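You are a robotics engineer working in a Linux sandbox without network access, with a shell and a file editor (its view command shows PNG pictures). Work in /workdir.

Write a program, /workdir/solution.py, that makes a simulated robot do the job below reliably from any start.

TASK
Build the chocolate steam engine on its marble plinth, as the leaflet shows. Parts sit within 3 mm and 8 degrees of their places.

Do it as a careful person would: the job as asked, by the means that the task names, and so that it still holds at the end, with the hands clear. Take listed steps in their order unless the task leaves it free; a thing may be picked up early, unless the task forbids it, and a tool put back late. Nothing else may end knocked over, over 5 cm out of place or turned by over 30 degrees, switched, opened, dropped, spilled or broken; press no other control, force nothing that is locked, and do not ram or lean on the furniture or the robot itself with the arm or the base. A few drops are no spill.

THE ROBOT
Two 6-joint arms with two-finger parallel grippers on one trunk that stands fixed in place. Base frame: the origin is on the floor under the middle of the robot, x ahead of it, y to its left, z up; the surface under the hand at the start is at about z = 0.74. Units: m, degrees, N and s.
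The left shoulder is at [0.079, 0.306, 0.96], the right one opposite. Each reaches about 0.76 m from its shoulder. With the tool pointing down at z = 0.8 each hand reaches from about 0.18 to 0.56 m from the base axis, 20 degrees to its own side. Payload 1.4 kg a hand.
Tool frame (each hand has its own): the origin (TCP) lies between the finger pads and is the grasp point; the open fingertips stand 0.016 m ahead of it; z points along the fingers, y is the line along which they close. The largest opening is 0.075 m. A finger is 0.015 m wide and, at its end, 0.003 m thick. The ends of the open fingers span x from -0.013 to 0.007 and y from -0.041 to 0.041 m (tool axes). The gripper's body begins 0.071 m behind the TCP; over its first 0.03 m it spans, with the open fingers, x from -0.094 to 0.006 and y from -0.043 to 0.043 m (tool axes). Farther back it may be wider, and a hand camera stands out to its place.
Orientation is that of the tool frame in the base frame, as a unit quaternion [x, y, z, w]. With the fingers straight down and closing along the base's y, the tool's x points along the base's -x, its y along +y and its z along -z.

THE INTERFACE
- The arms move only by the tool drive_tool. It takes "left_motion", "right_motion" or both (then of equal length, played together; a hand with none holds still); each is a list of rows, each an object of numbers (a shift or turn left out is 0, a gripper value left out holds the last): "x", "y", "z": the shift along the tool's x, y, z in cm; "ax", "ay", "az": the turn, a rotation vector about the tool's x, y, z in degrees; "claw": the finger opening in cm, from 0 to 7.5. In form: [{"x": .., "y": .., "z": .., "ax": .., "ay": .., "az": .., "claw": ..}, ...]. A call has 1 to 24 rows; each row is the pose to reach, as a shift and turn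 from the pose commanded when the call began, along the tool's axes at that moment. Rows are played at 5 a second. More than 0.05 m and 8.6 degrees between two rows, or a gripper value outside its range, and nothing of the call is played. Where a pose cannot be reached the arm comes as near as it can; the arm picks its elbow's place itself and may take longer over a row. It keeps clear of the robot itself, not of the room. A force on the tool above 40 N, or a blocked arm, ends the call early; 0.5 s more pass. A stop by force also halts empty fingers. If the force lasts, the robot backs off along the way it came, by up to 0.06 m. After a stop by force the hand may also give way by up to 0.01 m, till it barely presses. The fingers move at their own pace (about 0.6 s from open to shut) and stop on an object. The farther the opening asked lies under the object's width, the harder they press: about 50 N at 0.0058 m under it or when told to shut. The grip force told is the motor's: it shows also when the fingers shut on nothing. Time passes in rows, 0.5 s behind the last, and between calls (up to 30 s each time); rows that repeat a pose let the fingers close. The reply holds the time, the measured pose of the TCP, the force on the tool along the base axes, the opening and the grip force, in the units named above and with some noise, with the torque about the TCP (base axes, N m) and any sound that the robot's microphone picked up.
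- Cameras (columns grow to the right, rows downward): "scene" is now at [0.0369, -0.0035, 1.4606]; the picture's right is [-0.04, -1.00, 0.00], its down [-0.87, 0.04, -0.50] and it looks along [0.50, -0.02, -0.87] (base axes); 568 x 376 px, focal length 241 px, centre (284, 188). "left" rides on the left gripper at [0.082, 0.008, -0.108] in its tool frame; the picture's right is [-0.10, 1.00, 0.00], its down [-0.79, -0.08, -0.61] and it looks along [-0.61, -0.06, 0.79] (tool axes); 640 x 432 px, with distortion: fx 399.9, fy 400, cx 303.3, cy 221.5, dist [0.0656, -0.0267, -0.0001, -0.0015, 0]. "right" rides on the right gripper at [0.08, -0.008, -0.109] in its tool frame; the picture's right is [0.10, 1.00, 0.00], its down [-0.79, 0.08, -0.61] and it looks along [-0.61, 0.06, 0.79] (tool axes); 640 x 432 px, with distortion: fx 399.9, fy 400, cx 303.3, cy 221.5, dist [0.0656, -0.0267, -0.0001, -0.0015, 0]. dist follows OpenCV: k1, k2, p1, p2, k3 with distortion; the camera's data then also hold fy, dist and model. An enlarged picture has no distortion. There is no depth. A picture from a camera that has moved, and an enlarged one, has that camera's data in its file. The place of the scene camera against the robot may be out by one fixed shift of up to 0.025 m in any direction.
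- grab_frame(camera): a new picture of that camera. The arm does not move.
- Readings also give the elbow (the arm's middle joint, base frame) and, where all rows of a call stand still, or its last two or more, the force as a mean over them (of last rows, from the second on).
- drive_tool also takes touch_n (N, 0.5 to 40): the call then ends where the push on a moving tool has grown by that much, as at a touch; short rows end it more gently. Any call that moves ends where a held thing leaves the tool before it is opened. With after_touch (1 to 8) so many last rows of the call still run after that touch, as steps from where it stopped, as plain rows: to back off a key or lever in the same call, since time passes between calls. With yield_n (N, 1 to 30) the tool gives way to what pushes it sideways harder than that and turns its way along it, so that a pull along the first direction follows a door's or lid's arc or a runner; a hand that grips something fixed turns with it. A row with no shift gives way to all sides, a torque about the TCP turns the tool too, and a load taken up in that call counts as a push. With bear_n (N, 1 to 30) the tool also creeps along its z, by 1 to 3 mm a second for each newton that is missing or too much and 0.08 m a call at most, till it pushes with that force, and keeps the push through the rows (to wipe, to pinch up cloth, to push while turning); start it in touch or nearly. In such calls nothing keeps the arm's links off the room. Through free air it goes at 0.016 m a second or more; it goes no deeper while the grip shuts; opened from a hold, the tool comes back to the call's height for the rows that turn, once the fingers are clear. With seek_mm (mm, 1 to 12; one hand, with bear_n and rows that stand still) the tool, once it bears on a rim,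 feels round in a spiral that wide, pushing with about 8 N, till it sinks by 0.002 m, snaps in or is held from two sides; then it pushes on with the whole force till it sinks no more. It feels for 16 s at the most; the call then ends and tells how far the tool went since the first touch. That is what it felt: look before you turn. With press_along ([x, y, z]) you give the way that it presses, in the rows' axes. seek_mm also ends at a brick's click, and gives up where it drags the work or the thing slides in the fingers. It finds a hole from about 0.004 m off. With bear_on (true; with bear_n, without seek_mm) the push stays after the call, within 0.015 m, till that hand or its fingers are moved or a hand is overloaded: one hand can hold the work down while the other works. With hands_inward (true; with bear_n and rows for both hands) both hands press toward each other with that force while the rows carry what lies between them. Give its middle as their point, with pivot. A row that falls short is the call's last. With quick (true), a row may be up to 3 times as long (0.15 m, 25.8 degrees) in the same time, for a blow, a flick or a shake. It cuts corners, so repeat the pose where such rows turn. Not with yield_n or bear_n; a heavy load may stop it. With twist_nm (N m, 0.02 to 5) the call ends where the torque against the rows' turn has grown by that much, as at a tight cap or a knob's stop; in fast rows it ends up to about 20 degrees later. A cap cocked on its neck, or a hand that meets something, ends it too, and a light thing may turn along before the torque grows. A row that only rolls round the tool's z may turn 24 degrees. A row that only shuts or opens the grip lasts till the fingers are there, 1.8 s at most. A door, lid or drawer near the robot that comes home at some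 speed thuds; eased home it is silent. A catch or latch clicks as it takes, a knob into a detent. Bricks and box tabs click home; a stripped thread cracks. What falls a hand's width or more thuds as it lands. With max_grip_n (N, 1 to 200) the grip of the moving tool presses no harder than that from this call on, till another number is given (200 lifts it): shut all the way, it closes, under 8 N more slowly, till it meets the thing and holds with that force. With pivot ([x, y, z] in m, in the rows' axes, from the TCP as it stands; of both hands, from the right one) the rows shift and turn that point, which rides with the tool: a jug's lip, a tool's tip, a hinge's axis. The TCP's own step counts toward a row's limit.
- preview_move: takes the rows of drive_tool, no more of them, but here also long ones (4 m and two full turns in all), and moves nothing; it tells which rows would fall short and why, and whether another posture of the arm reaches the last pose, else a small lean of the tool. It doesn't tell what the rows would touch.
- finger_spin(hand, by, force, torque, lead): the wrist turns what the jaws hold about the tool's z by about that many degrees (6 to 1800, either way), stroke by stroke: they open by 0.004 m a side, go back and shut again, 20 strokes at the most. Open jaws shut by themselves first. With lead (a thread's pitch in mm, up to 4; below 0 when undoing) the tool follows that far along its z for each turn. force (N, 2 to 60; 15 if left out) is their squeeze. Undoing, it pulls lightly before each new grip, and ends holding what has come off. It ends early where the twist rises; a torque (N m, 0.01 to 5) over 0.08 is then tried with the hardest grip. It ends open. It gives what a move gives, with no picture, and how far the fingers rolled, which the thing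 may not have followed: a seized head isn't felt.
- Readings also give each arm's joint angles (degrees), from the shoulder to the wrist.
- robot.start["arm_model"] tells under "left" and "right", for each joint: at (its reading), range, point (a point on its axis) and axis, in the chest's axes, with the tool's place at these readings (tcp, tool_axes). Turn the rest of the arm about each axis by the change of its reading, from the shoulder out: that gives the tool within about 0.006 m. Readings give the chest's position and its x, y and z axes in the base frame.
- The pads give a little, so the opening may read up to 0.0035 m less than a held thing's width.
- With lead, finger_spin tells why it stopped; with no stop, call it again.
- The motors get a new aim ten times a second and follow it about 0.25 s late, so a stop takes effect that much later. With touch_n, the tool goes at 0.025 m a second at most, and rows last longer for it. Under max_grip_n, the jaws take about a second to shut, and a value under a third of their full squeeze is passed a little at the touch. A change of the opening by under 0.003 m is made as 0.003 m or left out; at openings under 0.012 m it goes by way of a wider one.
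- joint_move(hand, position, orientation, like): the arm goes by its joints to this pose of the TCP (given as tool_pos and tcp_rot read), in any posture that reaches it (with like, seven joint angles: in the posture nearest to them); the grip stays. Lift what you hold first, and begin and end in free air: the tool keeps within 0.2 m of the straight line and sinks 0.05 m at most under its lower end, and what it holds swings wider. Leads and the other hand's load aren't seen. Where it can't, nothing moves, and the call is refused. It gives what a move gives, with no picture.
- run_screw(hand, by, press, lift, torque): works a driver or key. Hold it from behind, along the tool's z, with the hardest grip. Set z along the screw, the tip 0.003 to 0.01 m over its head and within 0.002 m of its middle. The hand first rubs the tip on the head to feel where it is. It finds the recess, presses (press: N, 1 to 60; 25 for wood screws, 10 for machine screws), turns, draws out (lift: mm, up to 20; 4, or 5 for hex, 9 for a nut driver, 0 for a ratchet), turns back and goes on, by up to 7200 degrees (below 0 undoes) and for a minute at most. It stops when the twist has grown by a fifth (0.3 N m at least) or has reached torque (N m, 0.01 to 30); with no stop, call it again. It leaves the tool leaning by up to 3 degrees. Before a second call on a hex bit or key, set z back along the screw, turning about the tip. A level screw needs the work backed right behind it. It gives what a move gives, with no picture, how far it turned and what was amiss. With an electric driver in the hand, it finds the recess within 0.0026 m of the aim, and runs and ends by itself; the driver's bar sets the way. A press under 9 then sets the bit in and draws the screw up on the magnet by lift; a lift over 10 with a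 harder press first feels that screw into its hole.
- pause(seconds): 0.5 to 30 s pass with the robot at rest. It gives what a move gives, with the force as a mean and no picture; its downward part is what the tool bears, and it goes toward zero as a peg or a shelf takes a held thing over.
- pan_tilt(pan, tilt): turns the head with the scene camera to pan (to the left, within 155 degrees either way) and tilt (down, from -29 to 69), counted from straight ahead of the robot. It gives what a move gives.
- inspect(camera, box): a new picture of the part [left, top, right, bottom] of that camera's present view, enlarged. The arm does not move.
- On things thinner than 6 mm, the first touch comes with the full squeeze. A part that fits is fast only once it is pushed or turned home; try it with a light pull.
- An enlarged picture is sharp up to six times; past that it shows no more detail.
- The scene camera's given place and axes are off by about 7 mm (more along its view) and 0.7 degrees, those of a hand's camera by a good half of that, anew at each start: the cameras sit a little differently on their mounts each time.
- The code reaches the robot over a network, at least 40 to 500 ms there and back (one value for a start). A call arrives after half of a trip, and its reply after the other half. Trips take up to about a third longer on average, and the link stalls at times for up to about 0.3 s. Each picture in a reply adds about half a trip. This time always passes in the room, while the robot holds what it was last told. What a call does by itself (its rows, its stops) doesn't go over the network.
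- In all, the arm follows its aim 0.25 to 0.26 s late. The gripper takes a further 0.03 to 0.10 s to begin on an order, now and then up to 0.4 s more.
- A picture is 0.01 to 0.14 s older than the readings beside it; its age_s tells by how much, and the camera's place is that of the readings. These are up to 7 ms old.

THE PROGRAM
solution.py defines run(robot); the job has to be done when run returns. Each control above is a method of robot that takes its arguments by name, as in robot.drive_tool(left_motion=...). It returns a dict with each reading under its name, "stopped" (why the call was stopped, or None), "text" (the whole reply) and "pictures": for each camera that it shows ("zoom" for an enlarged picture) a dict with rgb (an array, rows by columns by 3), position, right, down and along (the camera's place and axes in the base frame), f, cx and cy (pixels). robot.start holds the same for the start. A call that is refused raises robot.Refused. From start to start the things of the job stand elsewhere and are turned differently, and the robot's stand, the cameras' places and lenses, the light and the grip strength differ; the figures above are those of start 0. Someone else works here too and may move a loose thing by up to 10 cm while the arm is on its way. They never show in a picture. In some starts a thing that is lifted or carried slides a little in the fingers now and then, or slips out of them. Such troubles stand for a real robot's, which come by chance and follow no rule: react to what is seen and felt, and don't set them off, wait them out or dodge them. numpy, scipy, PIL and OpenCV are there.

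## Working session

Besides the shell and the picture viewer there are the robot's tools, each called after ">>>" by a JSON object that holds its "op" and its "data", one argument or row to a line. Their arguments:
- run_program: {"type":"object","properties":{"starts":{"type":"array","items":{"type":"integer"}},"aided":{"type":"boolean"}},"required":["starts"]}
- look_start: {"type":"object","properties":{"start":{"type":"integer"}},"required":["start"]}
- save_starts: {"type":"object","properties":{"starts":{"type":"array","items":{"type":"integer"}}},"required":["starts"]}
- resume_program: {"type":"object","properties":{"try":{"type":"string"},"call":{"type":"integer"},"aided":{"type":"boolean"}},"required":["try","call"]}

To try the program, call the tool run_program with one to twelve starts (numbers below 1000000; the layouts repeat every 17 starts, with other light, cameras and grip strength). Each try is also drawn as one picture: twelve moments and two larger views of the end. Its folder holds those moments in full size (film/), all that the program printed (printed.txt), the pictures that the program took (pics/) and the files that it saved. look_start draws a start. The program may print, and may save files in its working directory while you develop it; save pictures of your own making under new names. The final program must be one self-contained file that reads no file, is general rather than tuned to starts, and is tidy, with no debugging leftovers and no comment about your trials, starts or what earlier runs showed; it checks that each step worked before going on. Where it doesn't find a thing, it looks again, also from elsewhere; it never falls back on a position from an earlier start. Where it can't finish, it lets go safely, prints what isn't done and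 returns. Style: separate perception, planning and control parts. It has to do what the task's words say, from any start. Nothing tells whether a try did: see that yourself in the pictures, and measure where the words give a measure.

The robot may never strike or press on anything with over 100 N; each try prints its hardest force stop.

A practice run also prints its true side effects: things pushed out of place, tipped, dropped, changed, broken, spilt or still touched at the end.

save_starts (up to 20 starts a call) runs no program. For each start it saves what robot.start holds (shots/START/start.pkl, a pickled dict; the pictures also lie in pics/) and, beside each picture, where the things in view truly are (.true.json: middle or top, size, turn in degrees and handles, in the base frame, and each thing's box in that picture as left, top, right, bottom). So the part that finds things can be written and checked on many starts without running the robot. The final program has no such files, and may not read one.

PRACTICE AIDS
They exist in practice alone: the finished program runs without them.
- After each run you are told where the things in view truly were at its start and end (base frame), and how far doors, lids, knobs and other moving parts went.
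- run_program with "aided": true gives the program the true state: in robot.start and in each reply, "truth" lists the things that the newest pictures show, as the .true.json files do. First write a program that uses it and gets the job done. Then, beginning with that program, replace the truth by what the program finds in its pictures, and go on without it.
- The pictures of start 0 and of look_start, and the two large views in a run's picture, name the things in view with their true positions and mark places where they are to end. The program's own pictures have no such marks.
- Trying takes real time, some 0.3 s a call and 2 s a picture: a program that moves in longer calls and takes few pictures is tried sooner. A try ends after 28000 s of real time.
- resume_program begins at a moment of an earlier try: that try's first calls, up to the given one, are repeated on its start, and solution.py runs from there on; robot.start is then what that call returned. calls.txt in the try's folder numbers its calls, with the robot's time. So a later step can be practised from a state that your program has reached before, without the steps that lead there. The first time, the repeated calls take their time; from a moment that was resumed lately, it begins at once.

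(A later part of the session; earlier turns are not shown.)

```bash
cd /workdir && cat src/56_scene.py src/62_paths.py
```

```text
# ======================================================================================
# Perception: keeping track of the things and of the arms' true poses
# ======================================================================================

FIXTURES = [PLINTH, LEAFLET, BOARD, BOARD]
PARTS = sorted((seat.kind for seat in SEATS), key=lambda kind: -kind.shape.radius)
FEW_EDGES = 25
PLACE_MM, PLACE_DEG = 2.6, 7
SEATED_SPREAD = spread_of((0.5 * MM, 0.5 * MM, 0.3 * MM), (0.3 * DEG, 0.3 * DEG, 0.7 * DEG))
SEATED_TURN = np.array([0.5, 0.5, 2.5]) * DEG


def levelled(T, z):
    return pose(turn_between(T[:3, 2], Z) @ T[:3, :3], [T[0, 3], T[1, 3], z])


def without_each(items, others):
    """The items, less one for each of the others."""
    items = list(items)
    for other in others:
        if other in items:
            items.remove(other)
    return items


class Scene:
    """The things known to lie on the table or to sit on the engine, and the bounds of the room that the arms have."""

    def __init__(self):
        self.things, self.bounds = [], [TRUNK]

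    @property
    def obstacles(self):
        return self.things + self.bounds

    def first(self, kind):
        return next((t for t in self.things if t.kind is kind), None)

    def loose(self, kind=None):
        return [t for t in self.things if t.kind in PARTS and t.seat is None and kind in (None, t.kind)]

    def occupant(self, seat):
        return next((t for t in self.things if t.seat is seat), None)

    def engine(self):
        return [self.first(PLINTH)] + [t for t in self.things if t.seat]

    def without(self, thing):
        return [t for t in self.things if t is not thing]

    def missing(self, kinds):
        return without_each(kinds, [thing.kind for thing in self.things])

    def seat_pose(self, seat):
        return self.first(seat.carrier).pose @ shift(np.array(seat.place) * MM)

    def reseat(self):
        """Keep the seated parts level in their seats, and within the play that these leave them."""
        for thing in filter(None, map(self.occupant, SEATS)):
            place = thing.kind.nearest_twin(self.seat_pose(thing.seat), thing.pose)
            play = np.array([thing.seat.play, thing.seat.play, 0.3]) * MM
            turn = np.clip(rotvec(thing.pose[:3, :3] @ place[:3, :3].T), -SEATED_TURN, SEATED_TURN)
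            offset = np.clip(thing.pose[:3, 3] - place[:3, 3], -play, play)
            thing.pose = pose(rot(turn) @ place[:3, :3], place[:3, 3] + offset)

    def is_covered(self, thing):
        """Whether a part of a later step sits on this seated one."""
        return any(t.seat and (t.seat.carrier is thing.kind or (thing.kind, t.kind) == (WHEELSET, FOOTPLATE))
                   for t in self.things)

    def open_seats(self):
        """The empty seats of the first step that isn't done."""
        return next(filter(None, ([seat for seat in step if not self.occupant(seat)] for step in STEPS)), [])

    def add(self, thing):
        thing.spread = resting_spread(thing, 0.5 * MM if thing.kind is PLINTH else 2 * MM,
                                      0.1 * DEG if thing.kind is PLINTH else 2 * MM / thing.shape.radius, tilt=2 * DEG)
        self.things.append(thing)

    def search(self, view, kinds, on_table=False, doubt=0.0):
        """Add those of the missing things that the view shows."""
        for kind in self.missing(kinds):
            thing = Finder(view, kind, self.things, on_table).find(doubt=doubt)
            if thing:
                self.add(thing)

    def fence(self, view):
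        """Put walls along both ends of the table, as anything may stand beyond them."""
        across = view.at_height(8 * np.argwhere(table_outline(view, 8))[:, ::-1] + 4, TABLE_Z)[:, 1] / MM
        walls = [block((0, 1000), mirrored(s, np.max(s * across, initial=550) + 30, 3000), (0, 1600), GREY) for s in BOTH]
        self.bounds = [TRUNK] + [Body(np.eye(4), Shape([wall])) for wall in walls]

    def relocate_engine(self, view):
        """Follow the plinth, and what sits on it, if it has been moved; tells how far that was."""
        engine, plinth = self.engine(), self.first(PLINTH)
        kind = Kind("engine", merged_shape(engine), ONCE, [-Z], [], enough_support=0.45)
        finder = Finder(view, kind, [t for t in self.things if t.kind is BOARD], True)
        found = finder.find(rival=Thing(plinth.pose, kind.shape, kind=kind))
        distance = np.linalg.norm(found.corners - apply(plinth.pose, kind.shape.corners), axis=1).max() if found else 0
        if distance < 2.5 * MM:
            return 0.0
        change = found.pose @ inv(plinth.pose)
        for thing in engine:
            thing.pose = change @ thing.pose
        return distance

    def forget_unseen(self, view):
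        """Drop the things on the table that the view doesn't show where they are believed to be."""
        for thing in [t for t in self.things if t not in self.engine() and not is_aloft(t)]:
            twin = thing.at(thing.pose, resting_spread(thing, 2 * MM, 3 * DEG))
            if locate_body(view, twin, self.without(thing), [twin.pose], 4 * MM)[0] < thing.kind.enough_support:
                self.things.remove(thing)

    def level(self, view):
        """Correct the camera's height and tilt till the fixtures, as it sees them, lie flat on the table."""
        self.things = [t for t in self.things if t.kind is not LEAFLET]
        guesses = [(t, t.pose) for t in self.things]
        for thing in self.things:
            thing.pose = levelled(thing.pose, TABLE_Z)
            thing.spread = resting_spread(thing, 50 * MM, 10 * DEG)
        Fit(view, self.things, self.things, [view.camera] + self.things, guesses)
        fixtures, self.things = self.things, []
        for thing in fixtures:
            self.add(thing)
        self.search(view, FIXTURES, True)


def locate_camera(view, things, doubtful=None):
    """Fit a hand camera, and within their spreads the things it shows, but for a doubtful one; gives the fit."""
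    shown = [t for t in things if view.may_show(t)]
    marks = [t for t in shown if t.kind is not LEAFLET and t is not doubtful]
    if not marks:
        return None
    centre = min((t.centre for t in marks), key=lambda c: np.linalg.norm(view.project(c) - view.middle))
    distance = max(view.local(centre)[2], 0.1)
    sd = np.sqrt(np.diag(view.camera.spread))
    window = 6 * MM + 3 * np.hypot(sd[:2], distance * sd[4:2:-1]).max()
    guess = inv(colour_shift(view, marks, distance, window)) @ view.camera.pose
    reaches = np.geomspace(np.clip(0.3 * window, 4 * MM, 10 * MM), 1.2 * MM, 4 if window > 25 * MM else 3)
    return Fit(view, shown, marks, [view.camera] + marks, [(view.camera, guess)], reaches)


def locate_body(view, body, others, guesses, window=10 * MM):
    """Fit one body, from the best of these poses or, if there is a window, of places that far beside them.

    Gives the share of its edges that the picture confirms, and their number.
    """
    prior, shown = body.pose, [t for t in others if t is not body and view.may_show(t)] + [body]
    results = []
    for guess, slide in itertools.product(guesses, (False, True) if window else (False,)):
        if slide:
            guess = colour_shift(view, [Body(guess, body.shape)], view.local(body.centre)[2], window) @ guess
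        fit = Fit(view, shown, [body], [body], [(body, guess)], (4 * MM, 2 * MM, 1.2 * MM) if window else (2 * MM, 1.2 * MM))
        share, count = fit.support(body)
        results.append((share - 0.03 * len(results) ** 0.5 - fit.strain() / 200, share, count, body.pose))
        body.pose = prior
        if results[-1][0] > 0.8 or (count < FEW_EDGES and len(results) == 1):
            break
    _, share, count, body.pose = max(results, key=lambda result: result[0])
    return share, count


def borne_out(view, thing, others):
    """How well another picture bears out a guess at a part's pose, as a factor of about 1 at best."""
    twin = thing.at(thing.pose, level_spread(thing.pose, 2 * MM, 1.5 * MM, 3 * DEG, 5 * DEG))
    fit = Fit(view, [t for t in others if view.may_show(t)] + [twin], [twin], [twin], reaches=(4 * MM, 2 * MM, 1.2 * MM))
    return max(credit(fit, twin), 0.3) if fit.support(twin)[1] >= FEW_EDGES else 0.7


def judge_seating(view, scene, thing, seat):
    """Whether a picture shows a part in its seat (True), not there (False), or leaves it open (None).

    Also gives the pose in which it shows the part, if it does.
    """
    place, others = thing.kind.nearest_twin(scene.seat_pose(seat), thing.pose), scene.without(thing)
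    home = thing.at(place, level_spread(place, 1.2 * MM, 0.3 * MM, 0.7 * DEG, 1.5 * DEG))
    share, count = locate_body(view, home, others, [place], 0)
    if count < FEW_EDGES:
        return None, None
    astray = thing.at(place, level_spread(place, 3 * MM, 4 * MM, 6 * DEG, 6 * DEG))
    guesses = [moved(place, height * MM * Z) for height in (0, 4, 9)]
    if share < 0.85 and locate_body(view, astray, others, guesses)[0] > max(share + 0.15, 0.6):
        home = astray
    elif share < 0.55:
        return (False if share < 0.3 else None), None
    offset, angle = thing.kind.misfit(home.pose, place)
    aside = np.linalg.norm(offset[:2]) / max(PLACE_MM, seat.play + 1)
    return bool(np.hypot(aside, max(offset[2], 0) / PLACE_MM) < MM and angle < PLACE_DEG * DEG), home.pose


@dataclass(eq=False)
class Held(Thing):
    """A part in the hand, given in the tool frame; anchor is the pose in which it was last found to have settled."""
    anchor: np.ndarray = None
    measured: bool = False


def locate_held(view, held, mount, others):
    """Fit the part in the hand, which mostly stays as it was taken but may slide down or swing between the pads."""
    tool, to_part = view.camera.pose @ inv(mount), shift(-PAD) @ held.anchor
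    swing = 2 * DEG if held.shape.spin_axis is not None else 5 * DEG
    steady = spread_of(0.5 * MM, 1 * DEG)
    loose = spread_of((0.9 * MM, 0.6 * MM, 0.9 * MM), (1.5 * DEG, swing, 1.5 * DEG))
    loose[:3, :3] += np.outer(*[2.5 * MM * tool[2, :3] * (1, 0, 1)] * 2)
    stays, slid = [held.at(tool @ held.anchor, spread_seen_from(to_part, spread)) for spread in (steady, loose)]
    view.riders, riders = view.riders[:-1], view.riders
    share, count = locate_body(view, stays, others, [stays.pose], 0)
    if count >= FEW_EDGES:
        if share > 0.55:
            held.pose = inv(tool) @ stays.pose
        if share < 0.85 or not held.measured or pose_gap(held.pose, held.anchor)[0] > 1.2 * MM:
            swings = shift(PAD) @ pose(rot(np.array([0, -12, 12, -25, 25])[:, None] * DEG * Y)) @ shift(-PAD)
            better, count = locate_body(view, slid, others, tool @ swings @ held.anchor)
            moves = not held.measured or pose_gap(tool @ held.anchor, slid.pose)[0] > 1.5 * MM
            if count >= FEW_EDGES and better > max(0.55, share + (-0.03 if moves else 0.1)):
                held.pose = held.anchor = inv(tool) @ slid.pose
                held.measured = True
    view.riders = riders


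def measure_mount(view, gap):
    """The hand camera's pose in the tool frame, from where it sees the open fingers; None if it doesn't."""
    tips, roots = [Body(np.eye(4), shape) for shape in finger_shapes(gap)]
    camera = view.camera
    camera.spread = spread_of((3 * MM, 3 * MM, 5 * MM), 0.3 * DEG)
    guess = inv(colour_shift(view, [tips], 0.13, 12 * MM)) @ camera.pose
    fit = Fit(view, [tips, roots], [tips], [camera], [(camera, guess)], np.geomspace(6 * MM, 1.2 * MM, 4))
    return camera.pose if fit.support(tips)[0] > 0.7 else None


class ArmModel:
    """Learns from the hand camera how the tool's true pose differs from the one the joint readings give.

    Its state: joint offsets, the joints' sag under load, shift and tilt of the arm's base, and a
    remainder at the tool that fades as the arm moves on.
    """
    OFFSETS, SAG, SHIFT, TILT, REST = np.split(np.arange(21), [6, 10, 13, 15])
    DOUBT = np.r_[[2 * DEG] * 6, np.array([3, 3, 8, 8]) * DEG, 15 * MM, 15 * MM, 3 * MM, [0.3 * DEG] * 2,
                  [1.5 * MM] * 3, [0.3 * DEG] * 3]

    def __init__(self, side):
        self.side, self.mount, self.mount_measured = side, nominal_mount(side), False
        self.state, self.covariance = np.zeros(21), np.diag(self.DOUBT ** 2)
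        self.last_q = np.zeros(6)

    def _fading(self, q):
        return np.exp(-np.linalg.norm(q - self.last_q, axis=-1, keepdims=True) / 0.8)

    def _tool(self, q, state):
        points, T = arm_chain(self.side, q)
        across = np.stack([-np.sin(q[..., 0]), np.cos(q[..., 0]), 0 * q[..., 0]], -1)
        axes = np.stack([across] * 3 + [unit(np.cross(points[..., 3, :] - points[..., 2, :], across))], -2)
        levers = np.sum(np.cross(T[..., None, :3, 3] - points, -Z) * axes, -1)
        bent = q + state[self.OFFSETS]
        bent[..., 1:5] += levers * state[self.SAG]
        base = ARM_BASE[self.side]
        moved = pose(rot([*state[self.TILT], 0]), base + state[self.SHIFT]) @ shift(-base)
        return moved @ forward(self.side, bent) @ step_pose(state[self.REST] * self._fading(q))

    def tool(self, q):
        """The true tool poses at these joint readings."""
        return self._tool(q, self.state)

    def joints(self, T, rounds=2):
        """The joint readings at which the tool truly has these poses, and the room left to their limits."""
        q, room = inverse(self.side, T)
        for _ in range(rounds):
            q, room = inverse(self.side, T @ inv(self.tool(q)) @ forward(self.side, q))
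        return q, room

    def camera(self, q):
        """Take note that the arm has moved to q; gives its camera, with the spread of what is known of it."""
        keep = np.ones(21)
        keep[self.REST] = min(self._fading(q)[0], 0.98)
        self.state[self.REST] *= self._fading(q)
        self.covariance = self.covariance * np.outer(keep, keep) + np.diag((1 - keep ** 2) * self.DOUBT ** 2)
        self.last_q = q
        expected = self.tool(q) @ self.mount
        nudged = np.array([self._tool(q, self.state + nudge) @ self.mount for nudge in 1e-4 * np.eye(21)])
        self.slopes = pose_step(inv(expected) @ nudged).T / 1e-4
        return Body(expected, None, self.slopes @ self.covariance @ self.slopes.T)

    def shake(self, doubt):
        """Allow for the scene having shifted against the arm by about that much."""
        self.covariance[self.SHIFT[:2], self.SHIFT[:2]] += doubt ** 2

    def nearest_joints(self, T, point):
        """Joint readings, within the limits, that take a point of the tool where pose T has it, turned as alike as can be."""
        def miss(q):
            tool = self.tool(q)
            return np.r_[(apply(tool, point) - apply(T, point)) / MM, pose_step(inv(T) @ tool)[3:] / (2 * DEG)]

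        q = self.joints(T)[0]
        low, high = within_limits(np.array([[-np.pi], [np.pi]]), 1.5 * DEG)
        if (q > low).all() and (q < high).all():
            return q
        return least_squares(miss, within_limits(q, 2 * DEG), bounds=(low, high), x_scale=DEG, max_nfev=12).x

    def learn(self, camera, spread):
        """Take in where a picture showed that camera to be."""
        gain = self.covariance @ self.slopes.T @ np.linalg.inv(camera.spread)
        self.covariance -= gain @ (camera.spread - spread) @ gain.T
        for _ in range(3):
            self.state += gain @ pose_step(inv(self.tool(self.last_q) @ self.mount) @ camera.pose)


# ======================================================================================
# Planning: free ways for an arm, and places to look from
# ======================================================================================

def parked(side):
    """Joint angles at which the hand is high over its shoulder, out of the other's way and the scene camera's."""
    return np.array([38 if side == "left" else -38, -30, 90, 80, 0, 0]) * DEG


def joint_line(vias, step=1.5 * DEG):
    parts = [np.linspace(a, b, int(np.abs(b - a).max() / step) + 2)[1:] for a, b in zip(vias, vias[1:])]
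    return np.vstack([vias[0]] + parts)


def free_way(model, start, goal, balls, obstacles, margin):
    """Joint readings from start to goal, as low as keeps the balls on the tool that margin clear; None if none does.

    Near both ends the way may be as close to things as the ends themselves are.
    """
    ends = model.tool(np.array([start, goal]))
    at_ends = np.minimum(clearance(ends, balls, obstacles, margin), margin) - 1 * MM
    radial = unit((ends[:, :3, 3] - ARM_BASE[model.side]) * (1, 1, 0))
    best, best_slack = None, -margin / 2
    for level, inward in itertools.product(TABLE_Z + np.array([0, 90, 130, 170, 220, 280]) * MM, (0, 0.06, 0.14)):
        raised = moved(ends, np.maximum(level - ends[:, 2, 3:], 0) * Z - inward * radial)
        vias = within_limits(model.joints(raised, 1)[0], 3 * DEG) if level > TABLE_Z or inward else []
        way = joint_line([start, *vias, goal])
        tools = model.tool(way)
        from_ends = np.linalg.norm(tools[:, None, :3, 3] - ends[:, :3, 3], axis=-1)
        needed = np.minimum((at_ends + 0.2 * from_ends).min(1), margin)
        slack = (clearance(tools, balls, obstacles, margin) - needed).min()
        if slack >= 0:
            return way
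        if slack > best_slack:
            best, best_slack = way, slack
    return best


def clear_above(model, tool, balls, obstacles):
    """Joint readings that put the tool just high enough over that pose to be well clear, or as high as it reaches."""
    raised = moved(tool, (LIFT + np.arange(5)[:, None] * 12 * MM) * Z)
    q, room = model.joints(raised)
    reached = max(np.cumprod(room > 3 * DEG).sum(), 1)
    return q[clearance(raised[:reached], balls, obstacles, 14 * MM).argmax()]


def way_down(tool, balls, obstacles, lowest, margin=7 * MM):
    """The sideways offset that leaves most room to come down to that far over a tool pose, and where it gets narrow."""
    heights = np.arange(lowest, LIFT + 50 * MM, 3 * MM)
    offsets = np.vstack([0 * X] + [reach * MM * turns_about(Z, 8)[:, :3, 0] for reach in (2, 4, 6)])
    lacking = margin - clearance(moved(tool, offsets[:, None] + heights[:, None] * Z), balls, obstacles, margin)
    best = (np.sum(lacking ** 2, 1) + 0.3 * np.sum(offsets ** 2, 1)).argmin()
    return offsets[best], max(heights[lacking[best] > 0.5 * MM], default=0) + 3 * MM


def hand_turns(heading, tilt, roll):
    """Orientations of a tool that leans by tilt from pointing down, toward that heading, and is rolled about itself."""
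    return rot(heading * Z) @ rot((np.pi / 2 - tilt) * Y) @ rot(roll * X) @ TOOL_AT_ZERO


def viewpoints(model, obstacles, target, distance, count, margin, blockers=()):
    """Joint readings at which the hand camera has the target above the fingers and not behind the blockers.

    They are as unlike each other, and the readings of the last look, as may be.
    """
    outward = np.arctan2(*(target - ARM_BASE[model.side])[1::-1])
    swing, tilt, roll = np.reshape(np.meshgrid(np.arange(-45, 46, 15), np.arange(-15, 61, 15), np.arange(-105, 106, 15)),
                                   (3, -1, 1)) * DEG
    R = hand_turns(outward + swing, tilt, roll)
    tools = pose(R, target - R @ apply(model.mount, distance * unit([0, -0.25, 1])))
    q, room = model.joints(tools, 1)
    sights = unit((tools @ model.mount)[:, :3, 3] - target)
    fine = np.flatnonzero((room > 10 * DEG) & (np.abs(q[:, 4]) < 50 * DEG) & (sights[:, 2] > 0.35))
    if len(fine):
        fine = fine[clearance(tools[fine], hand_balls(WIDEST)[::3], obstacles, margin) >= margin - 1e-9]
    if not len(fine):
        return viewpoints(model, obstacles, target, distance + 0.04, count, margin, blockers) if distance < 0.35 else []
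    q, sights = q[fine], sights[fine]
    lines = shift(target + np.linspace(15 * MM, 120 * MM, 12)[:, None, None] * sights)
    worth = 2 * sights[:, 2] - 3 * (clearance(lines, np.zeros((1, 4)), blockers, 4 * MM, False).min(0) < 3 * MM)
    last_sight = unit((model.tool(model.last_q) @ model.mount)[:3, 3] - target)
    traits, chosen = np.hstack([q, 3 * sights]), [np.r_[model.last_q, 3 * last_sight]]
    for _ in range(count):
        novelty = np.linalg.norm(traits[:, None] - chosen, axis=-1).min(1)
        chosen.append(traits[np.argmax(np.minimum(novelty, 2.5) + worth - 0.1 * np.abs(q[:, 4:]).sum(1))])
    return [trait[:6] for trait in chosen[1:]]
```

```bash
cd /workdir && cat src/60_grasping.py src/64_sliding.py
```

```text
# ======================================================================================
# Planning: grasps, and chains of them from where a part lies to its seat
# ======================================================================================

HOVER, LIFT, MOST_DROP = 45 * MM, 35 * MM, 6 * MM
SPARE_TO_TAKE, SPARE_TO_LEAVE = 10 * MM, 5 * MM
WIDEST, PAD = 75 * MM, 8 * MM * Z
PAD_DEPTHS = (13, 0.6), (9, 0.2), (4, 0.0), (-2, 0.0)  # where the pads press, in mm ahead of the TCP, and the cost
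REGRASP_COST, FAILURE_COST, BLIND_COST = 4.0, 3.0, 3.5
TO_CAMERA = nominal_mount("left")[:3, 3] * (1, 0, 1)
LINE_OF_SIGHT = np.column_stack([np.linspace(0.2, 0.85, 14)[:, None] * TO_CAMERA, np.zeros(14)])


def clearance(poses, balls, bodies, far, table=True):
    """For each pose, the least distance (at most far) of the balls that ride on it from the bodies and the table."""
    points = apply(poses, balls[:, :3])
    room = np.minimum(points[..., 2] - TABLE_Z - balls[:, 3] if table else np.full(points.shape[:-1], far), far)
    limit = np.broadcast_to(far + balls[:, 3], room.shape).ravel()
    flat = points.reshape(-1, 3)
    low, high = flat.min(0) - limit.max(), flat.max(0) + limit.max()
    for body in bodies:
        corners = body.corners
        if (corners.max(0) > low).all() and (corners.min(0) < high).all():
            distance = body.shape.distance(apply(inv(body.pose), flat), limit)
            room = np.minimum(room, distance.reshape(room.shape) - balls[:, 3])
    return room.min(-1)


def part_balls(shape):
    points = shape.surface_points(max(5 * MM, shape.radius / 9))
    return np.column_stack([points, np.zeros(len(points))])


def way_out(tools):
    """The direction in which open fingers come to a part and leave it."""
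    return unit(Z - tools[..., :3, 2])


def moved(T, by):
    return shift(by) @ T


def drawn_back(tools, distance):
    return moved(tools, distance * way_out(tools))


@dataclass(eq=False)
class Grasp:
    """The tool's pose in the part's frame; risk is the cost of its coming off if that pose is missed.

    askew is how the part turns, in the tool frame, as the fingers close.
    """
    tool: np.ndarray
    width: float
    cost: float = 0.0
    risk: float = 0.0
    askew: np.ndarray = field(default_factory=lambda: np.eye(4))
    spare: float = SPARE_TO_TAKE

    @property
    def opening(self):
        return min(self.width + self.spare, WIDEST)


def overlap(shape, point, axis, width, tools):
    """By how much each of these tool poses may be missed before a pad is off the face that it is to press."""
    ways = turns_about(Y, 24)[:, :3, 2].T
    pad = np.array([(x, 0, z) for z, *ends in FINGER[:5, :3] for x in ends]) * MM
    margins = []
    for side in BOTH:
        contact = point + side * axis * width / 2
        pieces = [piece for piece in shape.pieces if np.maximum(piece.low - contact, contact - piece.high).max() < 8 * MM]
        heights = [side * (piece.corners - contact) @ axis for piece in pieces]
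        face = np.vstack([piece.corners[height > -0.7 * MM] for piece, height in zip(pieces, heights)])
        margins.append((pad @ ways).max(0) - (apply(inv(tools), face) @ ways).min(1))
    return np.min(margins, (0, 2))


@functools.cache
def grasps_of(kind, step):
    """All ways, step apart, to pinch a part so that only the pads touch it."""
    grasps = []
    for point, axis, width, cost in kind.pinches:
        point, width, across = np.array(point) * MM, width * MM, unit(np.cross(axis, Z if abs(axis[2]) < 0.7 else Y))
        around = rot(np.arange(0, 2 * np.pi - 1e-6, step)[:, None] * axis) @ np.stack([across, axis, np.cross(across, axis)], 1)
        for depth, shallow in PAD_DEPTHS:
            tools = pose(around, point) @ shift(np.array([0.3 * (13 - depth) - 1, 0, -depth]) * MM)
            tools = tools[clearance(tools, hand_balls(width), [Body(np.eye(4), kind.shape)], 1 * MM, False) > -0.8 * MM]
            if len(tools):
                risks = 3 * np.maximum(1 - overlap(kind.shape, point, axis, width, tools) / (12 * MM), 0) ** 2
                grasps += [Grasp(tool, width, cost + shallow, risk) for tool, risk in zip(tools, risks)]
    return grasps


def heights_above_table(tools, openings):
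    """A quick estimate of how high the fingertips, and the hand's body with its camera, are."""
    up, height = tools[..., 2, :3], tools[..., 2, 3] - TABLE_Z
    tips = np.array([(3.5, 0, 15.5), (-6, 0, 13), (-18, 0, 0), (6, 0, 12)]) * MM
    bulk = np.array([(x, s * y, z) for x, y, z in ((-95, 45, -62), (6, 45, -62), (98, 18, -110)) for s in BOTH]) * MM
    return height + (up @ tips.T).min(-1) - np.abs(up[..., 1]) * openings / 2, height + (up @ bulk.T).min(-1)


def stakes(T):
    """How much more a failed grasp counts where the part might be pushed out of reach."""
    out = min(np.linalg.norm((T[:3, 3] - base)[:2]) for base in ARM_BASE.values())
    return np.interp(out, (0.56, 0.68), (1, 6))


def hazard(risks, bulk_heights, room):
    """What may spoil the taking of a part: little overlap, the camera close to the table, the arm at its limits."""
    return risks + 1.5 * np.maximum(1 - bulk_heights / (12 * MM), 0) ** 2 + np.maximum(1 - room / (10 * DEG), 0) ** 2


def reaching_grasps(T, kind, models, most=400):
    """For a part at the edge of reach: the best pinches in fine steps, which may also come at it askew."""
    grasps = grasps_of(kind, 3 * DEG)
    turns = np.array([(a, 0, b) for a in range(-30, 31, 10) for b in range(-30, 31, 10) if np.hypot(a, b) < 33]) * DEG
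    askew, angles = shift(PAD) @ pose(rot(turns)) @ shift(-PAD), np.linalg.norm(turns, axis=1)
    square = T @ kind.symmetries[:, None] @ np.array([g.tool for g in grasps])
    outward = np.max([square[..., :3, 2] @ unit((T[:3, 3] - base) * (1, 1, 0)) for base in ARM_BASE.values()], 0)
    s, g = np.nonzero((square[..., 2, 2] < -0.1) & (outward > 0.3))
    tools = square[s, g, None] @ askew
    widths, costs, risks = np.array([(grasp.width, grasp.cost, grasp.risk) for grasp in grasps]).T[..., None]
    spares, risks = SPARE_TO_TAKE + 0.7 * np.minimum(widths, 40 * MM) * angles, risks + (angles / (25 * DEG)) ** 2
    tips, bulk = heights_above_table(tools, (widths + spares)[g])
    k, a = np.nonzero((tips > 1 * MM) & (bulk > 1 * MM))
    room = np.max([m.joints(tools[k, a], 1)[1] for m in models], 0)
    best = np.full(spares.shape, np.inf)
    np.minimum.at(best, (g[k], a), np.where(room > 2 * DEG, hazard(risks[g[k], a], bulk[k, a], room), np.inf))
    chosen = np.argsort(stakes(T) * best + costs, axis=None)[:min(most, np.isfinite(best).sum())]
    return [Grasp(grasps[k].tool, grasps[k].width, grasps[k].cost, risks[k, a], askew[a], spares[k, a])
            for k, a in zip(*np.unravel_index(chosen, best.shape))]


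def crowding(room, wanted, least):
    return np.where(room > least, ((wanted - room) / (2.5 * MM)) ** 2, np.inf)


class Station:
    """A pose at which the part is taken or left, with the cost of each arm, grasp and symmetry there.

    The costs begin as low estimates; check works out the real ones of those that matter.
    """

    def __init__(self, planner, T, fee=0.0, seat=None, source=False):
        self.planner, self.pose, self.fee, self.seat, self.source = planner, T, fee, seat, source
        self.frames = planner.taking if source else planner.holding
        self.openings = planner.openings if source else planner.widths + SPARE_TO_LEAVE
        self.least_height = -0.5 * MM if source or seat else -MOST_DROP
        self.cost = np.full((len(SIDES), len(self.frames), len(planner.kind.symmetries)), np.inf, np.float32)
        self.checked = np.zeros(self.cost.shape, bool)
        g, s = np.nonzero(np.einsum("sj,gj->gs", (T @ planner.kind.symmetries)[:, 2, :3], self.frames[:, :3, 2]) < -0.15)
        high = np.minimum(*heights_above_table(self.tools(g, s), self.openings[g])) > self.least_height - 1 * MM
        g, s = g[high], s[high]
        tools = self.tools(g, s)
        for arm, model in enumerate(planner.models):
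            q, room = inverse(model.side, moved(tools, -model.state[model.SHIFT]))
            fine = (room > -8 * DEG) & (np.abs(q[:, 4]) < 75 * DEG)
            self.cost[arm, g[fine], s[fine]] = 0.9 * self.posture_costs(g, tools, q, room + 8 * DEG)[fine]
        self.best, self.batch = self.cost.min(-1), 12

    def tools(self, g, s):
        return self.pose @ self.planner.kind.symmetries[s] @ self.frames[g]

    def posture_costs(self, g, tools, q, room):
        """Upright hands with room at all joints work best; over a seat the camera should see well what matters."""
        tilt = np.arccos(np.clip(-tools[:, 2, 2], -1, 1))
        cost = (tilt / (45 * DEG)) ** 2 + (q[:, 4] / (55 * DEG)) ** 4 + 2 * np.maximum(1 - room / (15 * DEG), 0) ** 2
        if self.source:
            bulk = heights_above_table(tools, self.openings[g])[1]
            return cost + stakes(self.pose) * hazard(self.planner.risks[g], bulk, room)
        if self.seat:
            low_camera = np.maximum(1 - tools[:, 2, :3] @ unit(TO_CAMERA) / 0.55, 0)
            uncentred = np.cross(tools[:, :3, 1], self.pose[:3, :3] @ self.seat.tight)
            return cost + 4.5 * low_camera ** 2 + 8 * np.sum(uncentred ** 2, 1)
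        return cost

    def check(self, arm, priority):
        """Work out the real costs of the most promising unchecked choices of that arm."""
        order = np.where(self.checked[arm], np.inf, self.cost[arm] + priority[:, None])
        self.batch = min(2 * self.batch, 200)
        chosen = np.argsort(order, axis=None)[:self.batch]
        g, s = np.unravel_index(chosen[np.isfinite(order.ravel()[chosen])], order.shape)
        self.cost[arm, g, s] = np.maximum(self.real_costs(arm, g, self.tools(g, s)), self.cost[arm, g, s])
        self.checked[arm, g, s], self.best = True, self.cost.min(-1)

    def real_costs(self, arm, g, tools):
        """What it costs that arm to come to these tool poses with these grasps, and to go away again."""
        planner, way = self.planner, way_out(tools)
        sweep = np.stack([moved(tools, by) for by in (0 * way, 0.2 * HOVER * way, 0.5 * HOVER * way, HOVER * way,
                                                      0.4 * LIFT * Z, LIFT * Z)])
        q, room = planner.models[arm].joints(sweep[[0, 3, 5]], 1)
        cost = self.posture_costs(g, tools, q[0], room.min(0)) + FAILURE_COST * planner.failures_near(arm, tools) ** 2
        cost += BLIND_COST * np.minimum(1 - clearance(tools, LINE_OF_SIGHT, planner.obstacles, 6 * MM, False) / (6 * MM), 1)
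        cost[(room.min(0) < 2 * DEG) | (np.abs(q[..., 4]).max(0) > 70 * DEG)] = np.inf
        sizes = np.round(np.column_stack([planner.widths[g], self.openings[g]]), 3)
        for width, opening in np.unique(sizes[np.isfinite(cost)], axis=0):
            these, shut, apart = np.flatnonzero((sizes == (width, opening)).all(1)), hand_balls(width), hand_balls(opening)
            for poses, balls, bodies, wanted, least in (
                    (sweep[:1], apart, planner.boards, 3 * MM, self.least_height),
                    (sweep[[0, 4, 5]], shut, planner.obstacles, 5 * MM, planner.least_room),
                    (sweep[:4], apart, [Body(self.pose, planner.kind.shape)], 1.5 * MM, -0.6 * MM),
                    (sweep[:4], apart, planner.obstacles, 3 * MM, -2.5 * MM if self.seat else 0)):
                these = these[np.isfinite(cost[these])]
                if len(these):
                    room = clearance(poses[:, these], balls, bodies, wanted, bodies is planner.boards).min(0)
                    cost[these] += crowding(room, wanted, least)
        return cost

    def choice(self, arm, g):
        """The best symmetry for that arm and grasp."""
        return int(self.cost[arm, g].argmin())


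@dataclass(eq=False)
class Transfer:
    """One carry of a part: the arm, its grasp, the tool's pose to take it, and the part's pose where it is left."""
    side: str
    grasp: Grasp
    symmetry: np.ndarray
    goal: np.ndarray
    seat: Seat
    cost: float
    taking_cost: float

    def taking(self, thing):
        return thing.pose @ self.symmetry @ self.grasp.tool @ self.grasp.askew

    def grip(self, thing, tool):
        """The part's pose in the tool frame once the fingers, closing at that pose, have squared and centred it."""
        planned = self.symmetry @ self.grasp.tool
        found = inv(tool) @ thing.pose @ planned
        squared = shift(PAD) @ pose(turn_between(found[:3, 1], Y)) @ shift(-PAD) @ found
        return moved(squared, -squared[1, 3] * Y) @ inv(planned)


class TransferPlanner:
    """Finds the cheapest chain of carries, by way of free places on the table, and gives the first of them."""

    def __init__(self, scene, models, thing, seats, failures=(), favoured=None, regrasps=0):
        self.scene, self.models, self.thing, self.kind, self.seats = scene, models, thing, thing.kind, seats
        self.boards = [t for t in scene.things if t.kind is BOARD]
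        self.obstacles = [t for t in scene.without(thing) if t.kind is not BOARD] + scene.bounds
        self.failures, self.regrasp_cost, self.least_room = failures, REGRASP_COST * (1 + regrasps), -0.3 * MM
        self.arm_fee = np.array([[0.0 if favoured in (None, side) else 0.4] for side in SIDES])
        corners = thing.corners
        self.sunk = max((floor_height(corners, self.boards) - corners[:, 2]).max(), 0) * Z

    def failures_near(self, arm, tools):
        """How often this arm has failed at nearly each of these poses."""
        gaps = [pose_gap(tools, T) for side, T in self.failures if side == SIDES[arm]]
        return sum((distance < 8 * MM) & (angle < 20 * DEG) for distance, angle in gaps)

    def _use(self, grasps):
        self.grasps = grasps
        self.holding = np.array([g.tool for g in grasps])
        self.taking = np.array([g.tool @ g.askew for g in grasps])
        self.widths, self.openings, self.fees, self.risks = np.array([(g.width, g.opening, g.cost, g.risk) for g in grasps]).T

    def _source(self):
        return Station(self, moved(self.thing.pose, self.sunk), source=True)

    def _seat_stations(self):
        return [Station(self, moved(self.scene.seat_pose(seat), height * MM * Z), (height / 5) ** 2, seat)
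                for seat in self.seats for height in (0, *seat.slides)]

    def _table_stations(self, rests):
        """For each pose of rest and each region of the table, the place with the most room round the part."""
        balls = part_balls(self.kind.shape)
        boards, others = self.boards, self.obstacles
        x, y = np.meshgrid(np.linspace(0.29, 0.62, 12), np.linspace(-0.5, 0.5, 36))
        places = np.stack([x, y, 0 * x], -1).reshape(6, 6, 3, 4, 3).swapaxes(1, 2).reshape(18, 24, 3)
        places[..., 2] = floor_height(places, boards)
        stations = []
        for rest in rests:
            poses = moved(rest, places)
            outline = apply(poses, self.kind.shape.centre + 1.3 * (balls[::3, :3] - self.kind.shape.centre))
            flat = (floor_height(outline, boards) == places[..., 2:]).all(-1) & (outline[..., 0].min(-1) > 0.23)
            room = np.zeros(flat.shape)
            room[flat] = clearance(poses[flat], balls[::3], others, 50 * MM, False)
            fees = 2 * (1 - room / (50 * MM)) ** 2 + 0.5 * (places[..., 2] > TABLE_Z) + 2 * (rest[2, 2] < 0.9)
            fees[room < 15 * MM] = np.inf
            stations += [Station(self, poses[region, k], fees[region, k] + self.regrasp_cost)
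                         for region, k in enumerate(fees.argmin(1)) if np.isfinite(fees[region, k])]
        return stations

    def _cheapest(self, start, stations, direct):
        """The cheapest chain by the present costs, as (station, arm, grasp, cost of the rest of the chain by grasp)."""
        best = np.array([station.best for station in stations])
        fees = np.array([station.fee for station in stations])[:, None, None]
        final = np.array([direct or station.seat is not None for station in stations])
        leaving = [np.where(final[:, None, None], best + fees, np.inf)]
        for _ in range(0 if final.all() else 3):
            onward = (best + self.fees + self.risks + leaving[-1].min(0)).min((1, 2), keepdims=True)
            leaving.append(best + fees + np.where(final[:, None, None], 0, onward))
        chain, here, taking = [], None, start + self.arm_fee
        for options in reversed(leaving):
            total = taking + self.fees + options
            k, arm, g = np.unravel_index(total.argmin(), total.shape)
            chain.append((here, stations[k], arm, g, total[k, arm, g], (self.fees + options[k])[arm],
                          (self.fees + taking)[arm]))
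            here, taking = stations[k], best[k] + self.risks
            if final[k]:
                break
        return chain

    def _solve(self, source, start, stations, direct=False, most=np.inf):
        """The first carry of the cheapest chain, which ends at a seat or, if direct, at any of the stations."""
        for _ in range(300):
            chain = self._cheapest(source.best if source else start, stations, direct)
            if not chain[0][4] < most:
                return None
            unchecked = [(station, arm, priority) for origin, goal, arm, g, _, after, before in chain
                         for station, priority in ((origin or source, after), (goal, before))
                         if station and not station.checked[arm, g, station.choice(arm, g)]]
            if not unchecked:
                _, goal, arm, g, cost = chain[0][:5]
                symmetries = self.kind.symmetries
                return Transfer(SIDES[arm], self.grasps[g], symmetries[source.choice(arm, g) if source else 0],
                                goal.pose @ symmetries[goal.choice(arm, g)], goal.seat, float(cost),
                                float(source.best[arm, g]) if source else 0.0)
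            for station, arm, priority in unchecked:
                station.check(arm, priority)
        return None

    def allows(self, transfer):
        """Whether the part, as it lies now, can still be taken as that carry has it."""
        self._use([transfer.grasp])
        tool = moved(transfer.taking(self.thing), self.sunk)
        return self._source().real_costs(SIDES.index(transfer.side), [0], tool[None])[0] < transfer.cost + 1

    def plan(self, in_hand=None):
        """The first carry, or None. in_hand is the (side, grasp) that already holds the part.

        A part in the hand that has no way to a seat is to be left on the table.
        """
        self.least_room = -1.5 * MM if in_hand else -0.3 * MM
        rests = list(self.kind.rests(self.kind.downs, 30 * DEG))
        stages = [(15, [], REGRASP_COST + 2), (15, rests[:1], 12), (5, rests[:1], 40), (15, rests, np.inf)]
        plans = []
        for step, rests, good_enough in stages:
            grasps = grasps_of(self.kind, step * DEG)
            if in_hand:
                grasps = [in_hand[1]] + grasps
            elif good_enough > 12 and stakes(self.thing.pose) > 1:
                grasps = grasps + reaching_grasps(moved(self.thing.pose, self.sunk), self.kind, self.models)
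            self._use(grasps)
            source = None if in_hand else self._source()
            start = np.full((len(SIDES), len(grasps)), np.inf)
            if in_hand:
                start[SIDES.index(in_hand[0]), 0] = 0
            stations = self._seat_stations() + (self._table_stations(np.concatenate(rests)) if rests else [])
            plans += filter(None, [self._solve(source, start, stations)])
            if plans and min(p.cost for p in plans) < good_enough:
                break
        if in_hand and not plans:
            return self._solve(None, start, stations, direct=True)
        return min(plans, key=lambda p: p.cost, default=None)

    def seating_cost(self, most):
        """The cost, but no more than most, of putting the part into its seat with the best of all grasps."""
        self._use(grasps_of(self.kind, 15 * DEG))
        transfer = self._solve(None, np.zeros((len(SIDES), len(self.grasps))), self._seat_stations(), most=most)
        return transfer.cost if transfer else most

    def plan_slide(self, poses, fees):
        """The best way to take hold of the thing and slide it to one of these poses, or None."""
        self._use(grasps_of(self.kind, 15 * DEG))
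        return self._solve(self._source(), None, [Station(self, T, fee) for T, fee in zip(poses, fees)], direct=True)


# ======================================================================================
# Planning: sliding things to where the arms can work on them
# ======================================================================================

STROKE, FINGERTIP = 45 * MM, np.array([2, 0, 15]) * MM
SITE_SHIFT, SITE_TURN, OVERSHOOT = 33 * MM, 21 * DEG, 1.3
EASY_SEATING, HOPELESS_SEATING = 4.0, 25.0


def stays_clear(thing, goals, others):
    """For each goal, whether the thing can slide there without meeting the others."""
    ways = np.array([blend(thing.pose, goal, np.linspace(0, 1, 7)) for goal in goals])
    room = clearance(moved(ways, 4 * MM * Z), part_balls(thing.shape), others, 3 * MM, False)
    return room.min(1) > room[:, 0] - 0.5 * MM


def is_precarious(thing, transfer):
    """Whether a low part lies so far out that taking it in this way might well push it out of reach."""
    return transfer.taking_cost > 7 and stakes(thing.pose) > 3 and thing.corners[:, 2].max() < TABLE_Z + 42 * MM


def dragging_stroke(model, thing, others):
    """The tool pose at which the shut fingertips bear on a far part, and the shift that draws it in; None if none does."""
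    outward = unit((thing.centre - ARM_BASE[model.side]) * (1, 1, 0))
    pulls = -STROKE * rot(np.array([0, 20, -20, 40, -40, 60, -60])[:, None] * DEG * Z) @ outward
    pull = pulls[stays_clear(thing, moved(thing.pose, pulls), others).argmax()]
    beyond, tilt, roll = np.reshape(np.meshgrid(np.linspace(-0.8, 0.4, 13), np.arange(30, 81, 5) * DEG,
                                                np.arange(-90, 91, 30) * DEG), (3, -1, 1))
    spots = thing.centre + beyond * ((thing.corners - thing.centre) @ outward).max() * outward
    tools = pose(hand_turns(np.arctan2(outward[1], outward[0]), tilt, roll), spots) @ shift(-FINGERTIP)
    lifts, balls = np.arange(thing.shape.radius, -10 * MM, -1 * MM)[:, None] * Z, hand_balls(0)
    touches = clearance(moved(tools, lifts[:, None]), balls[balls[:, 2] > 0], [thing], 1 * MM, False) < 0
    tools = moved(tools, lifts[touches.argmax(0)])
    sweep = moved(tools, np.array([0 * Z, 15 * MM * Z, pull / 2, pull])[:, None])
    room = model.joints(sweep, 1)[1].min(0)
    clear = clearance(sweep, balls, others, 10 * MM).min(0)
    fine = touches.any(0) & (room > 1 * DEG) & (clear > 1 * MM) & (clearance(tools, balls, [thing], 1 * MM, False) > -1.5 * MM)
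    worth = 3 * beyond[:, 0] - tilt[:, 0] + clear / (10 * MM) + np.minimum(room / (8 * DEG), 1)
    return (tools[np.where(fine, worth, -np.inf).argmax()], pull) if fine.any() else None


def awkwardness(scene, models, T, seats):
    """For each of these seats, how much harder than is easy it would be to fill with the plinth at that pose."""
    site, costs = Scene(), []
    site.things = [t.at(T) if t.kind is PLINTH else t for t in scene.things if t.kind in FIXTURES]
    for seat in SEATS:
        part = Thing(site.seat_pose(seat), seat.kind.shape, None, seat.kind, seat)
        if seat in seats:
            costs.append(TransferPlanner(site, models, part, [seat]).seating_cost(HOPELESS_SEATING))
        site.things.append(part)
    return np.maximum(np.array(costs) - EASY_SEATING, 0)


def better_site(scene, models):
    """A slide of the bare plinth, by a little, that makes the engine much easier to build; None if there is none."""
    plinth = scene.first(PLINTH)
    present = awkwardness(scene, models, plinth.pose, SEATS)
    if present.sum() < 8:
        return None
    shifts = np.vstack([0 * X, SITE_SHIFT * turns_about(Z, 8)[2:7, :3, 0]])
    turns = pose(rot(np.array([0, -SITE_TURN, SITE_TURN])[:, None] * Z))
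    poses = moved(plinth.pose @ turns, shifts[:, None]).reshape(-1, 4, 4)[1:]
    poses = poses[stays_clear(plinth, [blend(plinth.pose, T, 1.1) for T in poses], scene.without(plinth) + scene.bounds)]
    worst = [SEATS[k] for k in np.argsort(-present)[:4]]
    poses = sorted(poses, key=lambda T: awkwardness(scene, models, T, worst).sum())[:4]
    fees = [awkwardness(scene, models, T, SEATS).sum() for T in poses]
    transfer = TransferPlanner(scene, models, plinth, []).plan_slide(poses, fees) if poses else None
    return transfer if transfer and transfer.cost < present.sum() - 3 else None
```

```bash
cd /workdir && cat src/70_control.py
```

```text
# ======================================================================================
# Control: the head and the arms
# ======================================================================================

GUARD_N = 15


class Trouble(Exception):
    """A step has not worked out; the job goes on from a fresh look."""


class SceneChanged(Trouble):
    """Something doesn't lie where it is believed to."""


class Rig:
    """The robot, with its latest readings."""

    def __init__(self, robot):
        self.robot, self.readings = robot, dict(robot.start)

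    def call(self, control, **arguments):
        try:
            reply = getattr(self.robot, control)(**arguments)
        except self.robot.Refused as refusal:
            raise Trouble(f"{control} was refused: {refusal}") from refusal
        self.readings.update(reply)
        return reply

    def picture(self, camera, box):
        return self.call("inspect", camera=camera, box=[float(edge) for edge in box])["pictures"]["zoom"]

    def frame_size(self, camera):
        return np.array(self.robot.start["pictures"][camera]["rgb"].shape[1::-1])

    def enlarged(self, camera, pixel, zoom):
        """A picture of the part of the camera's view round that pixel."""
        size = self.frame_size(camera)
        corner = np.clip(pixel - size / zoom / 2, 0, size - size / zoom)
        return self.picture(camera, [*corner, *(corner + size / zoom)])


class Head:
    """Takes in the whole table with the scene camera."""
    ZOOM, TILT = 3, 56

    def __init__(self, rig):
        self.rig, self.camera = rig, None

    def view(self):
        if self.camera is None:
            self.rig.call("pan_tilt", pan=0, tilt=self.TILT)
        self.rig.call("pause", seconds=0.5)
        whole = self.rig.call("grab_frame", camera="scene")["pictures"]["scene"]
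        if self.camera is None:
            self.camera = Body(camera_pose(whole["position"], whole["right"], whole["along"]), None,
                               spread_of(15 * MM, 0.7 * DEG))
        corners = apply(inv(self.camera.pose), [(x, y, TABLE_Z) for x in (0.2, 0.95) for y in (-0.66, 0.76)])
        pixels = corners[:, :2] / corners[:, 2:] * whole["f"] + (whole["cx"], whole["cy"])
        size = self.rig.frame_size("scene")
        low, high, tile = np.maximum(pixels.min(0), 0), np.minimum(pixels.max(0), size), size / self.ZOOM
        centres = [np.linspace(a + t / 2, b - t / 2, int(np.ceil((b - a) / t))) for a, b, t in zip(low, high, tile)]
        tiles = [self.rig.enlarged("scene", np.array(centre), self.ZOOM) for centre in itertools.product(*centres)]
        rgb, f, centre = stitch(whole, tiles, self.ZOOM)
        return View(rgb, f, centre, self.camera, table_tint(rgb))


class Arm:
    """Moves one arm to true poses, and takes pictures with its camera. held is a part given in the tool frame."""
    ZOOM = 2
    JOINT_LAG = np.array([0.13, 0.35, 0.18, 0.15, 0.19, 0.18]) * DEG
    JOINT_STIFFNESS = np.array([80, 80, 80, 14, 13, 13])
    MOST_BIAS = np.repeat([12 * MM, 3 * DEG], 3)

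    def __init__(self, rig, scene, side):
        self.rig, self.scene, self.side, self.model = rig, scene, side, ArmModel(side)
        self.held, self.held_width, self.load, self.tint = None, 0.0, 0.0, None
        self.command, self.bias, self.bias_doubt = self.reading, np.zeros(6), 0.5

    def _read(self, name):
        return self.rig.readings[f"{self.side}_{name}"]

    @property
    def reading(self):
        return pose(Rotation.from_quat(self._read("tcp_rot")).as_matrix(), self._read("tool_pos"))

    @property
    def q(self):
        return inverse(self.side, self.reading)[0]

    @property
    def tool(self):
        return self.model.tool(self.q)

    @property
    def gap(self):
        return self._read("finger_gap")

    @property
    def point(self):
        """The point of the tool that matters most."""
        return self.held.centre if self.held else PAD

    def _joints(self, poses):
        return np.array([self.model.nearest_joints(T, self.point) for T in poses])

    def _play(self, commands, opening=None, **options):
        """Play rows to these poses. The robot counts them from its last command, so that is kept track of."""
        pairs = list(zip([self.command, *commands], commands))
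        counts = [int(np.max(np.divide(pose_gap(a, b), (48 * MM, 8 * DEG)))) + 1 for a, b in pairs]
        commands = np.vstack([blend(a, b, np.arange(1, n + 1) / n) for (a, b), n in zip(pairs, counts)])
        claw = {} if opening is None else {"claw": 100 * float(opening)}
        for part in np.array_split(commands, -(-len(commands) // 24)):
            steps = pose_step(inv(self.command) @ part) * np.repeat([100, 1 / DEG], 3)
            rows = [dict(zip(("x", "y", "z", "ax", "ay", "az"), step.tolist()), **claw) for step in steps]
            reply = self.rig.call("drive_tool", **{f"{self.side}_motion": rows}, **options)
            stop = reply["stopped"] or ("as far as the arm can" in reply["text"] and "out of reach")
            self.command, self.bias_doubt = (self.reading, 0.8) if stop else (part[-1], self.bias_doubt)
            if self.held and self.gap < self.held_width - 5 * MM:
                kind, self.held, self.load = self.held.kind, None, 0.0
                raise Trouble(f"the {kind.name} has slipped out of the fingers")
            if stop:
                raise Trouble(f"the {self.side} arm was stopped: {stop}")

    def _sag(self, q):
        """How far the joints give way, at these readings, to each newton that pulls the held part down."""
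        nudged = forward(self.side, q[:, None] + 1e-4 * np.eye(7, 6, -1))
        heights = apply(nudged, [self.point])[..., 0, 2]
        return (heights[:, 1:] - heights[:, :1]) / 1e-4 / self.JOINT_STIFFNESS

    def _drive(self, q, opening=None, free=True, **options):
        """Go through rows of joint readings, leading each joint by what friction and load hold it back.

        What is missed at the end of a move in free air is put down, in part, to the last command or the load.
        """
        leads = [np.zeros(6)]
        for step in np.diff([self.q, *q], axis=0):
            leads.append(np.clip(leads[-1] + step, -self.JOINT_LAG, self.JOINT_LAG))
        led = forward(self.side, q + leads[1:] + self.load * self._sag(q))
        led = inverse(self.side, pose(rot(self.bias[3:]) @ led[:, :3, :3], led[:, :3, 3] + self.bias[:3]))[0]
        self._play(forward(self.side, within_limits(led, 0.3 * DEG)), opening, **options)
        wanted = forward(self.side, q[-1])
        if pose_gap(self.reading, wanted)[0] > 4 * MM:
            self.rig.call("pause", seconds=1)
        if free:
            got = self.reading
            self.bias += self.bias_doubt * np.r_[wanted[:3, 3] - got[:3, 3], rotvec(wanted[:3, :3] @ got[:3, :3].T)]
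            self.bias = np.clip(self.bias, -self.MOST_BIAS, self.MOST_BIAS)
            self.bias_doubt = max(self.bias_doubt / (1 + self.bias_doubt), 0.25)

    def _follow(self, q, stride, opening=None, **options):
        """Go through these joint readings by at most stride a row, easing in and out."""
        poses = forward(self.side, q)
        distance, angle = pose_gap(poses[:-1], poses[1:])
        turn = np.maximum(angle, 1.3 * np.abs(np.diff(q[:, :3], axis=0)).max(1))
        progress = np.r_[0, np.cumsum(np.maximum(distance / stride, turn / (7 * DEG)) + 1e-9)]
        rows = int(np.ceil(progress[-1])) + 2
        weights = np.minimum(np.minimum(np.arange(rows) + 1, rows - np.arange(rows)), 2)
        marks = progress[-1] * np.cumsum(weights) / weights.sum()
        along = np.stack([np.interp(marks, progress, joint) for joint in q.T], 1)
        for part in np.array_split(along, -(-rows // 23)):
            self._drive(np.vstack([part, part[-1]]), opening, **options)

    def balls(self, opening):
        balls = hand_balls(opening)
        if self.held:
            carried = part_balls(self.held.shape)
            balls = np.vstack([balls, np.column_stack([apply(self.held.pose, carried[:, :3]), carried[:, 3]])])
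        return balls

    def travel(self, goal, opening=None, margin=18 * MM):
        """Go to the joint readings goal on a way that is clear of everything."""
        goal = within_limits(goal, 1.5 * DEG)
        way = free_way(self.model, self.q, goal, self.balls(max(self.gap, opening or 0)), self.scene.obstacles, margin)
        if way is None:
            raise Trouble(f"there is no free way for the {self.side} arm")
        self._follow(way, (30 if self.held else 40) * MM, opening)

    def line(self, goal, stride=10 * MM, **options):
        """Go straight to a true pose."""
        self._follow(np.vstack([self.q, self._joints(blend(self.tool, goal, np.arange(1, 9) / 8))]), stride, **options)

    def miss(self, goal, point=PAD):
        """How far a point given in the tool frame is from where the goal has it, and the turn that is left."""
        return apply(goal, point) - apply(self.tool, point), pose_gap(self.tool, goal)[1]

    def settle(self, goal, across, up, point=PAD, turn=0.8 * DEG, tries=3):
        """Make up for the joints' friction and sag, till the tool is that near to a true pose; tells whether it is."""
        for attempt in range(tries + 1):
            offset, angle = self.miss(goal, point)
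            if np.linalg.norm(offset[:2]) < across and abs(offset[2]) < up and angle < turn:
                return True
            if attempt >= 2 and np.linalg.norm(offset) > 6 * MM:
                raise Trouble(f"the {self.side} arm doesn't get where it should")
            if attempt < tries:
                self._drive(self._joints(blend(self.tool, goal, [0.5, 1]))[[0, 1, 1, 1]])
        return False

    def creep(self, goal, point):
        """Go straight down to a true pose, in steps too short to press hard on anything; tells whether it got there."""
        count = int(pose_gap(self.tool, goal)[0] / (4 * MM)) + 1
        for step in blend(self.tool, goal, np.arange(1, count + 1) / count):
            self.line(step, 5 * MM, free=False, touch_n=GUARD_N)
            if self.miss(step, point)[0][2] < -4.5 * MM:
                return False
        return True

    def haul(self, goal):
        """Drag what the fingers hold or bear on toward a true pose, and make up for how far it lags."""
        bias = self.bias.copy()
        for _ in range(2):
            self.line(goal, 5 * MM)
        self.bias = bias

    def bear(self, load):
        """Stay in place, pulling the held part straight up with that many newtons; below 0 that presses it down."""
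        self.load = load
        self._drive(np.array([self.q] * 4), free=False)

    def hold(self, part):
        """Take note of the part between the shut fingers, and take up its weight."""
        self.held, self.held_width, self.load = part, self.gap, part.kind.weight_n

    def rest(self):
        """Stop pushing, even against the joints' friction, which the fingers shake off as they move."""
        self.load = 0.0
        self._play(np.array([self.reading] * 2))

    def open(self, opening):
        self.held, self.bias_doubt = None, 0.6
        self.rest()
        self._play(np.array([self.command] * 4), min(opening, WIDEST))

    def close(self, force):
        self.rest()
        self._play(np.array([self.command] * 2), 0, max_grip_n=force)
        self.rig.call("pause", seconds=0.5)
        self.bias_doubt = 0.7

    def view(self, focus=None, bare=False):
        """What the hand camera sees, in finer detail round the focus; bare leaves the hand itself in the picture."""
        self.rig.call("pause", seconds=0.5)
        whole = self.rig.picture(self.side, [0, 0, *self.rig.frame_size(self.side)])
        camera = self.model.camera(self.q)
        local = apply(inv(camera.pose), self.tool[:3, 3] if focus is None else focus)
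        pixel = local[:2] / max(local[2], 0.05) * whole["f"] + (whole["cx"], whole["cy"])
        rgb, f, centre = stitch(whole, [self.rig.enlarged(self.side, pixel, self.ZOOM)], self.ZOOM)
        if bare:
            tints = [table_tint(rgb)] + [self.tint] * (self.tint is not None)
            self.tint = max(tints, key=lambda tint: tint[1] - tint[0])
            return View(rgb, f, centre, Body(self.model.mount), self.tint)
        to_camera = inv(self.model.mount)
        riders = [Body(to_camera, shape) for shape in finger_shapes(self.gap)]
        if self.held:
            riders.append(Body(to_camera @ self.held.pose, self.held.shape))
        return View(rgb, f, centre, camera, self.tint, riders)
```

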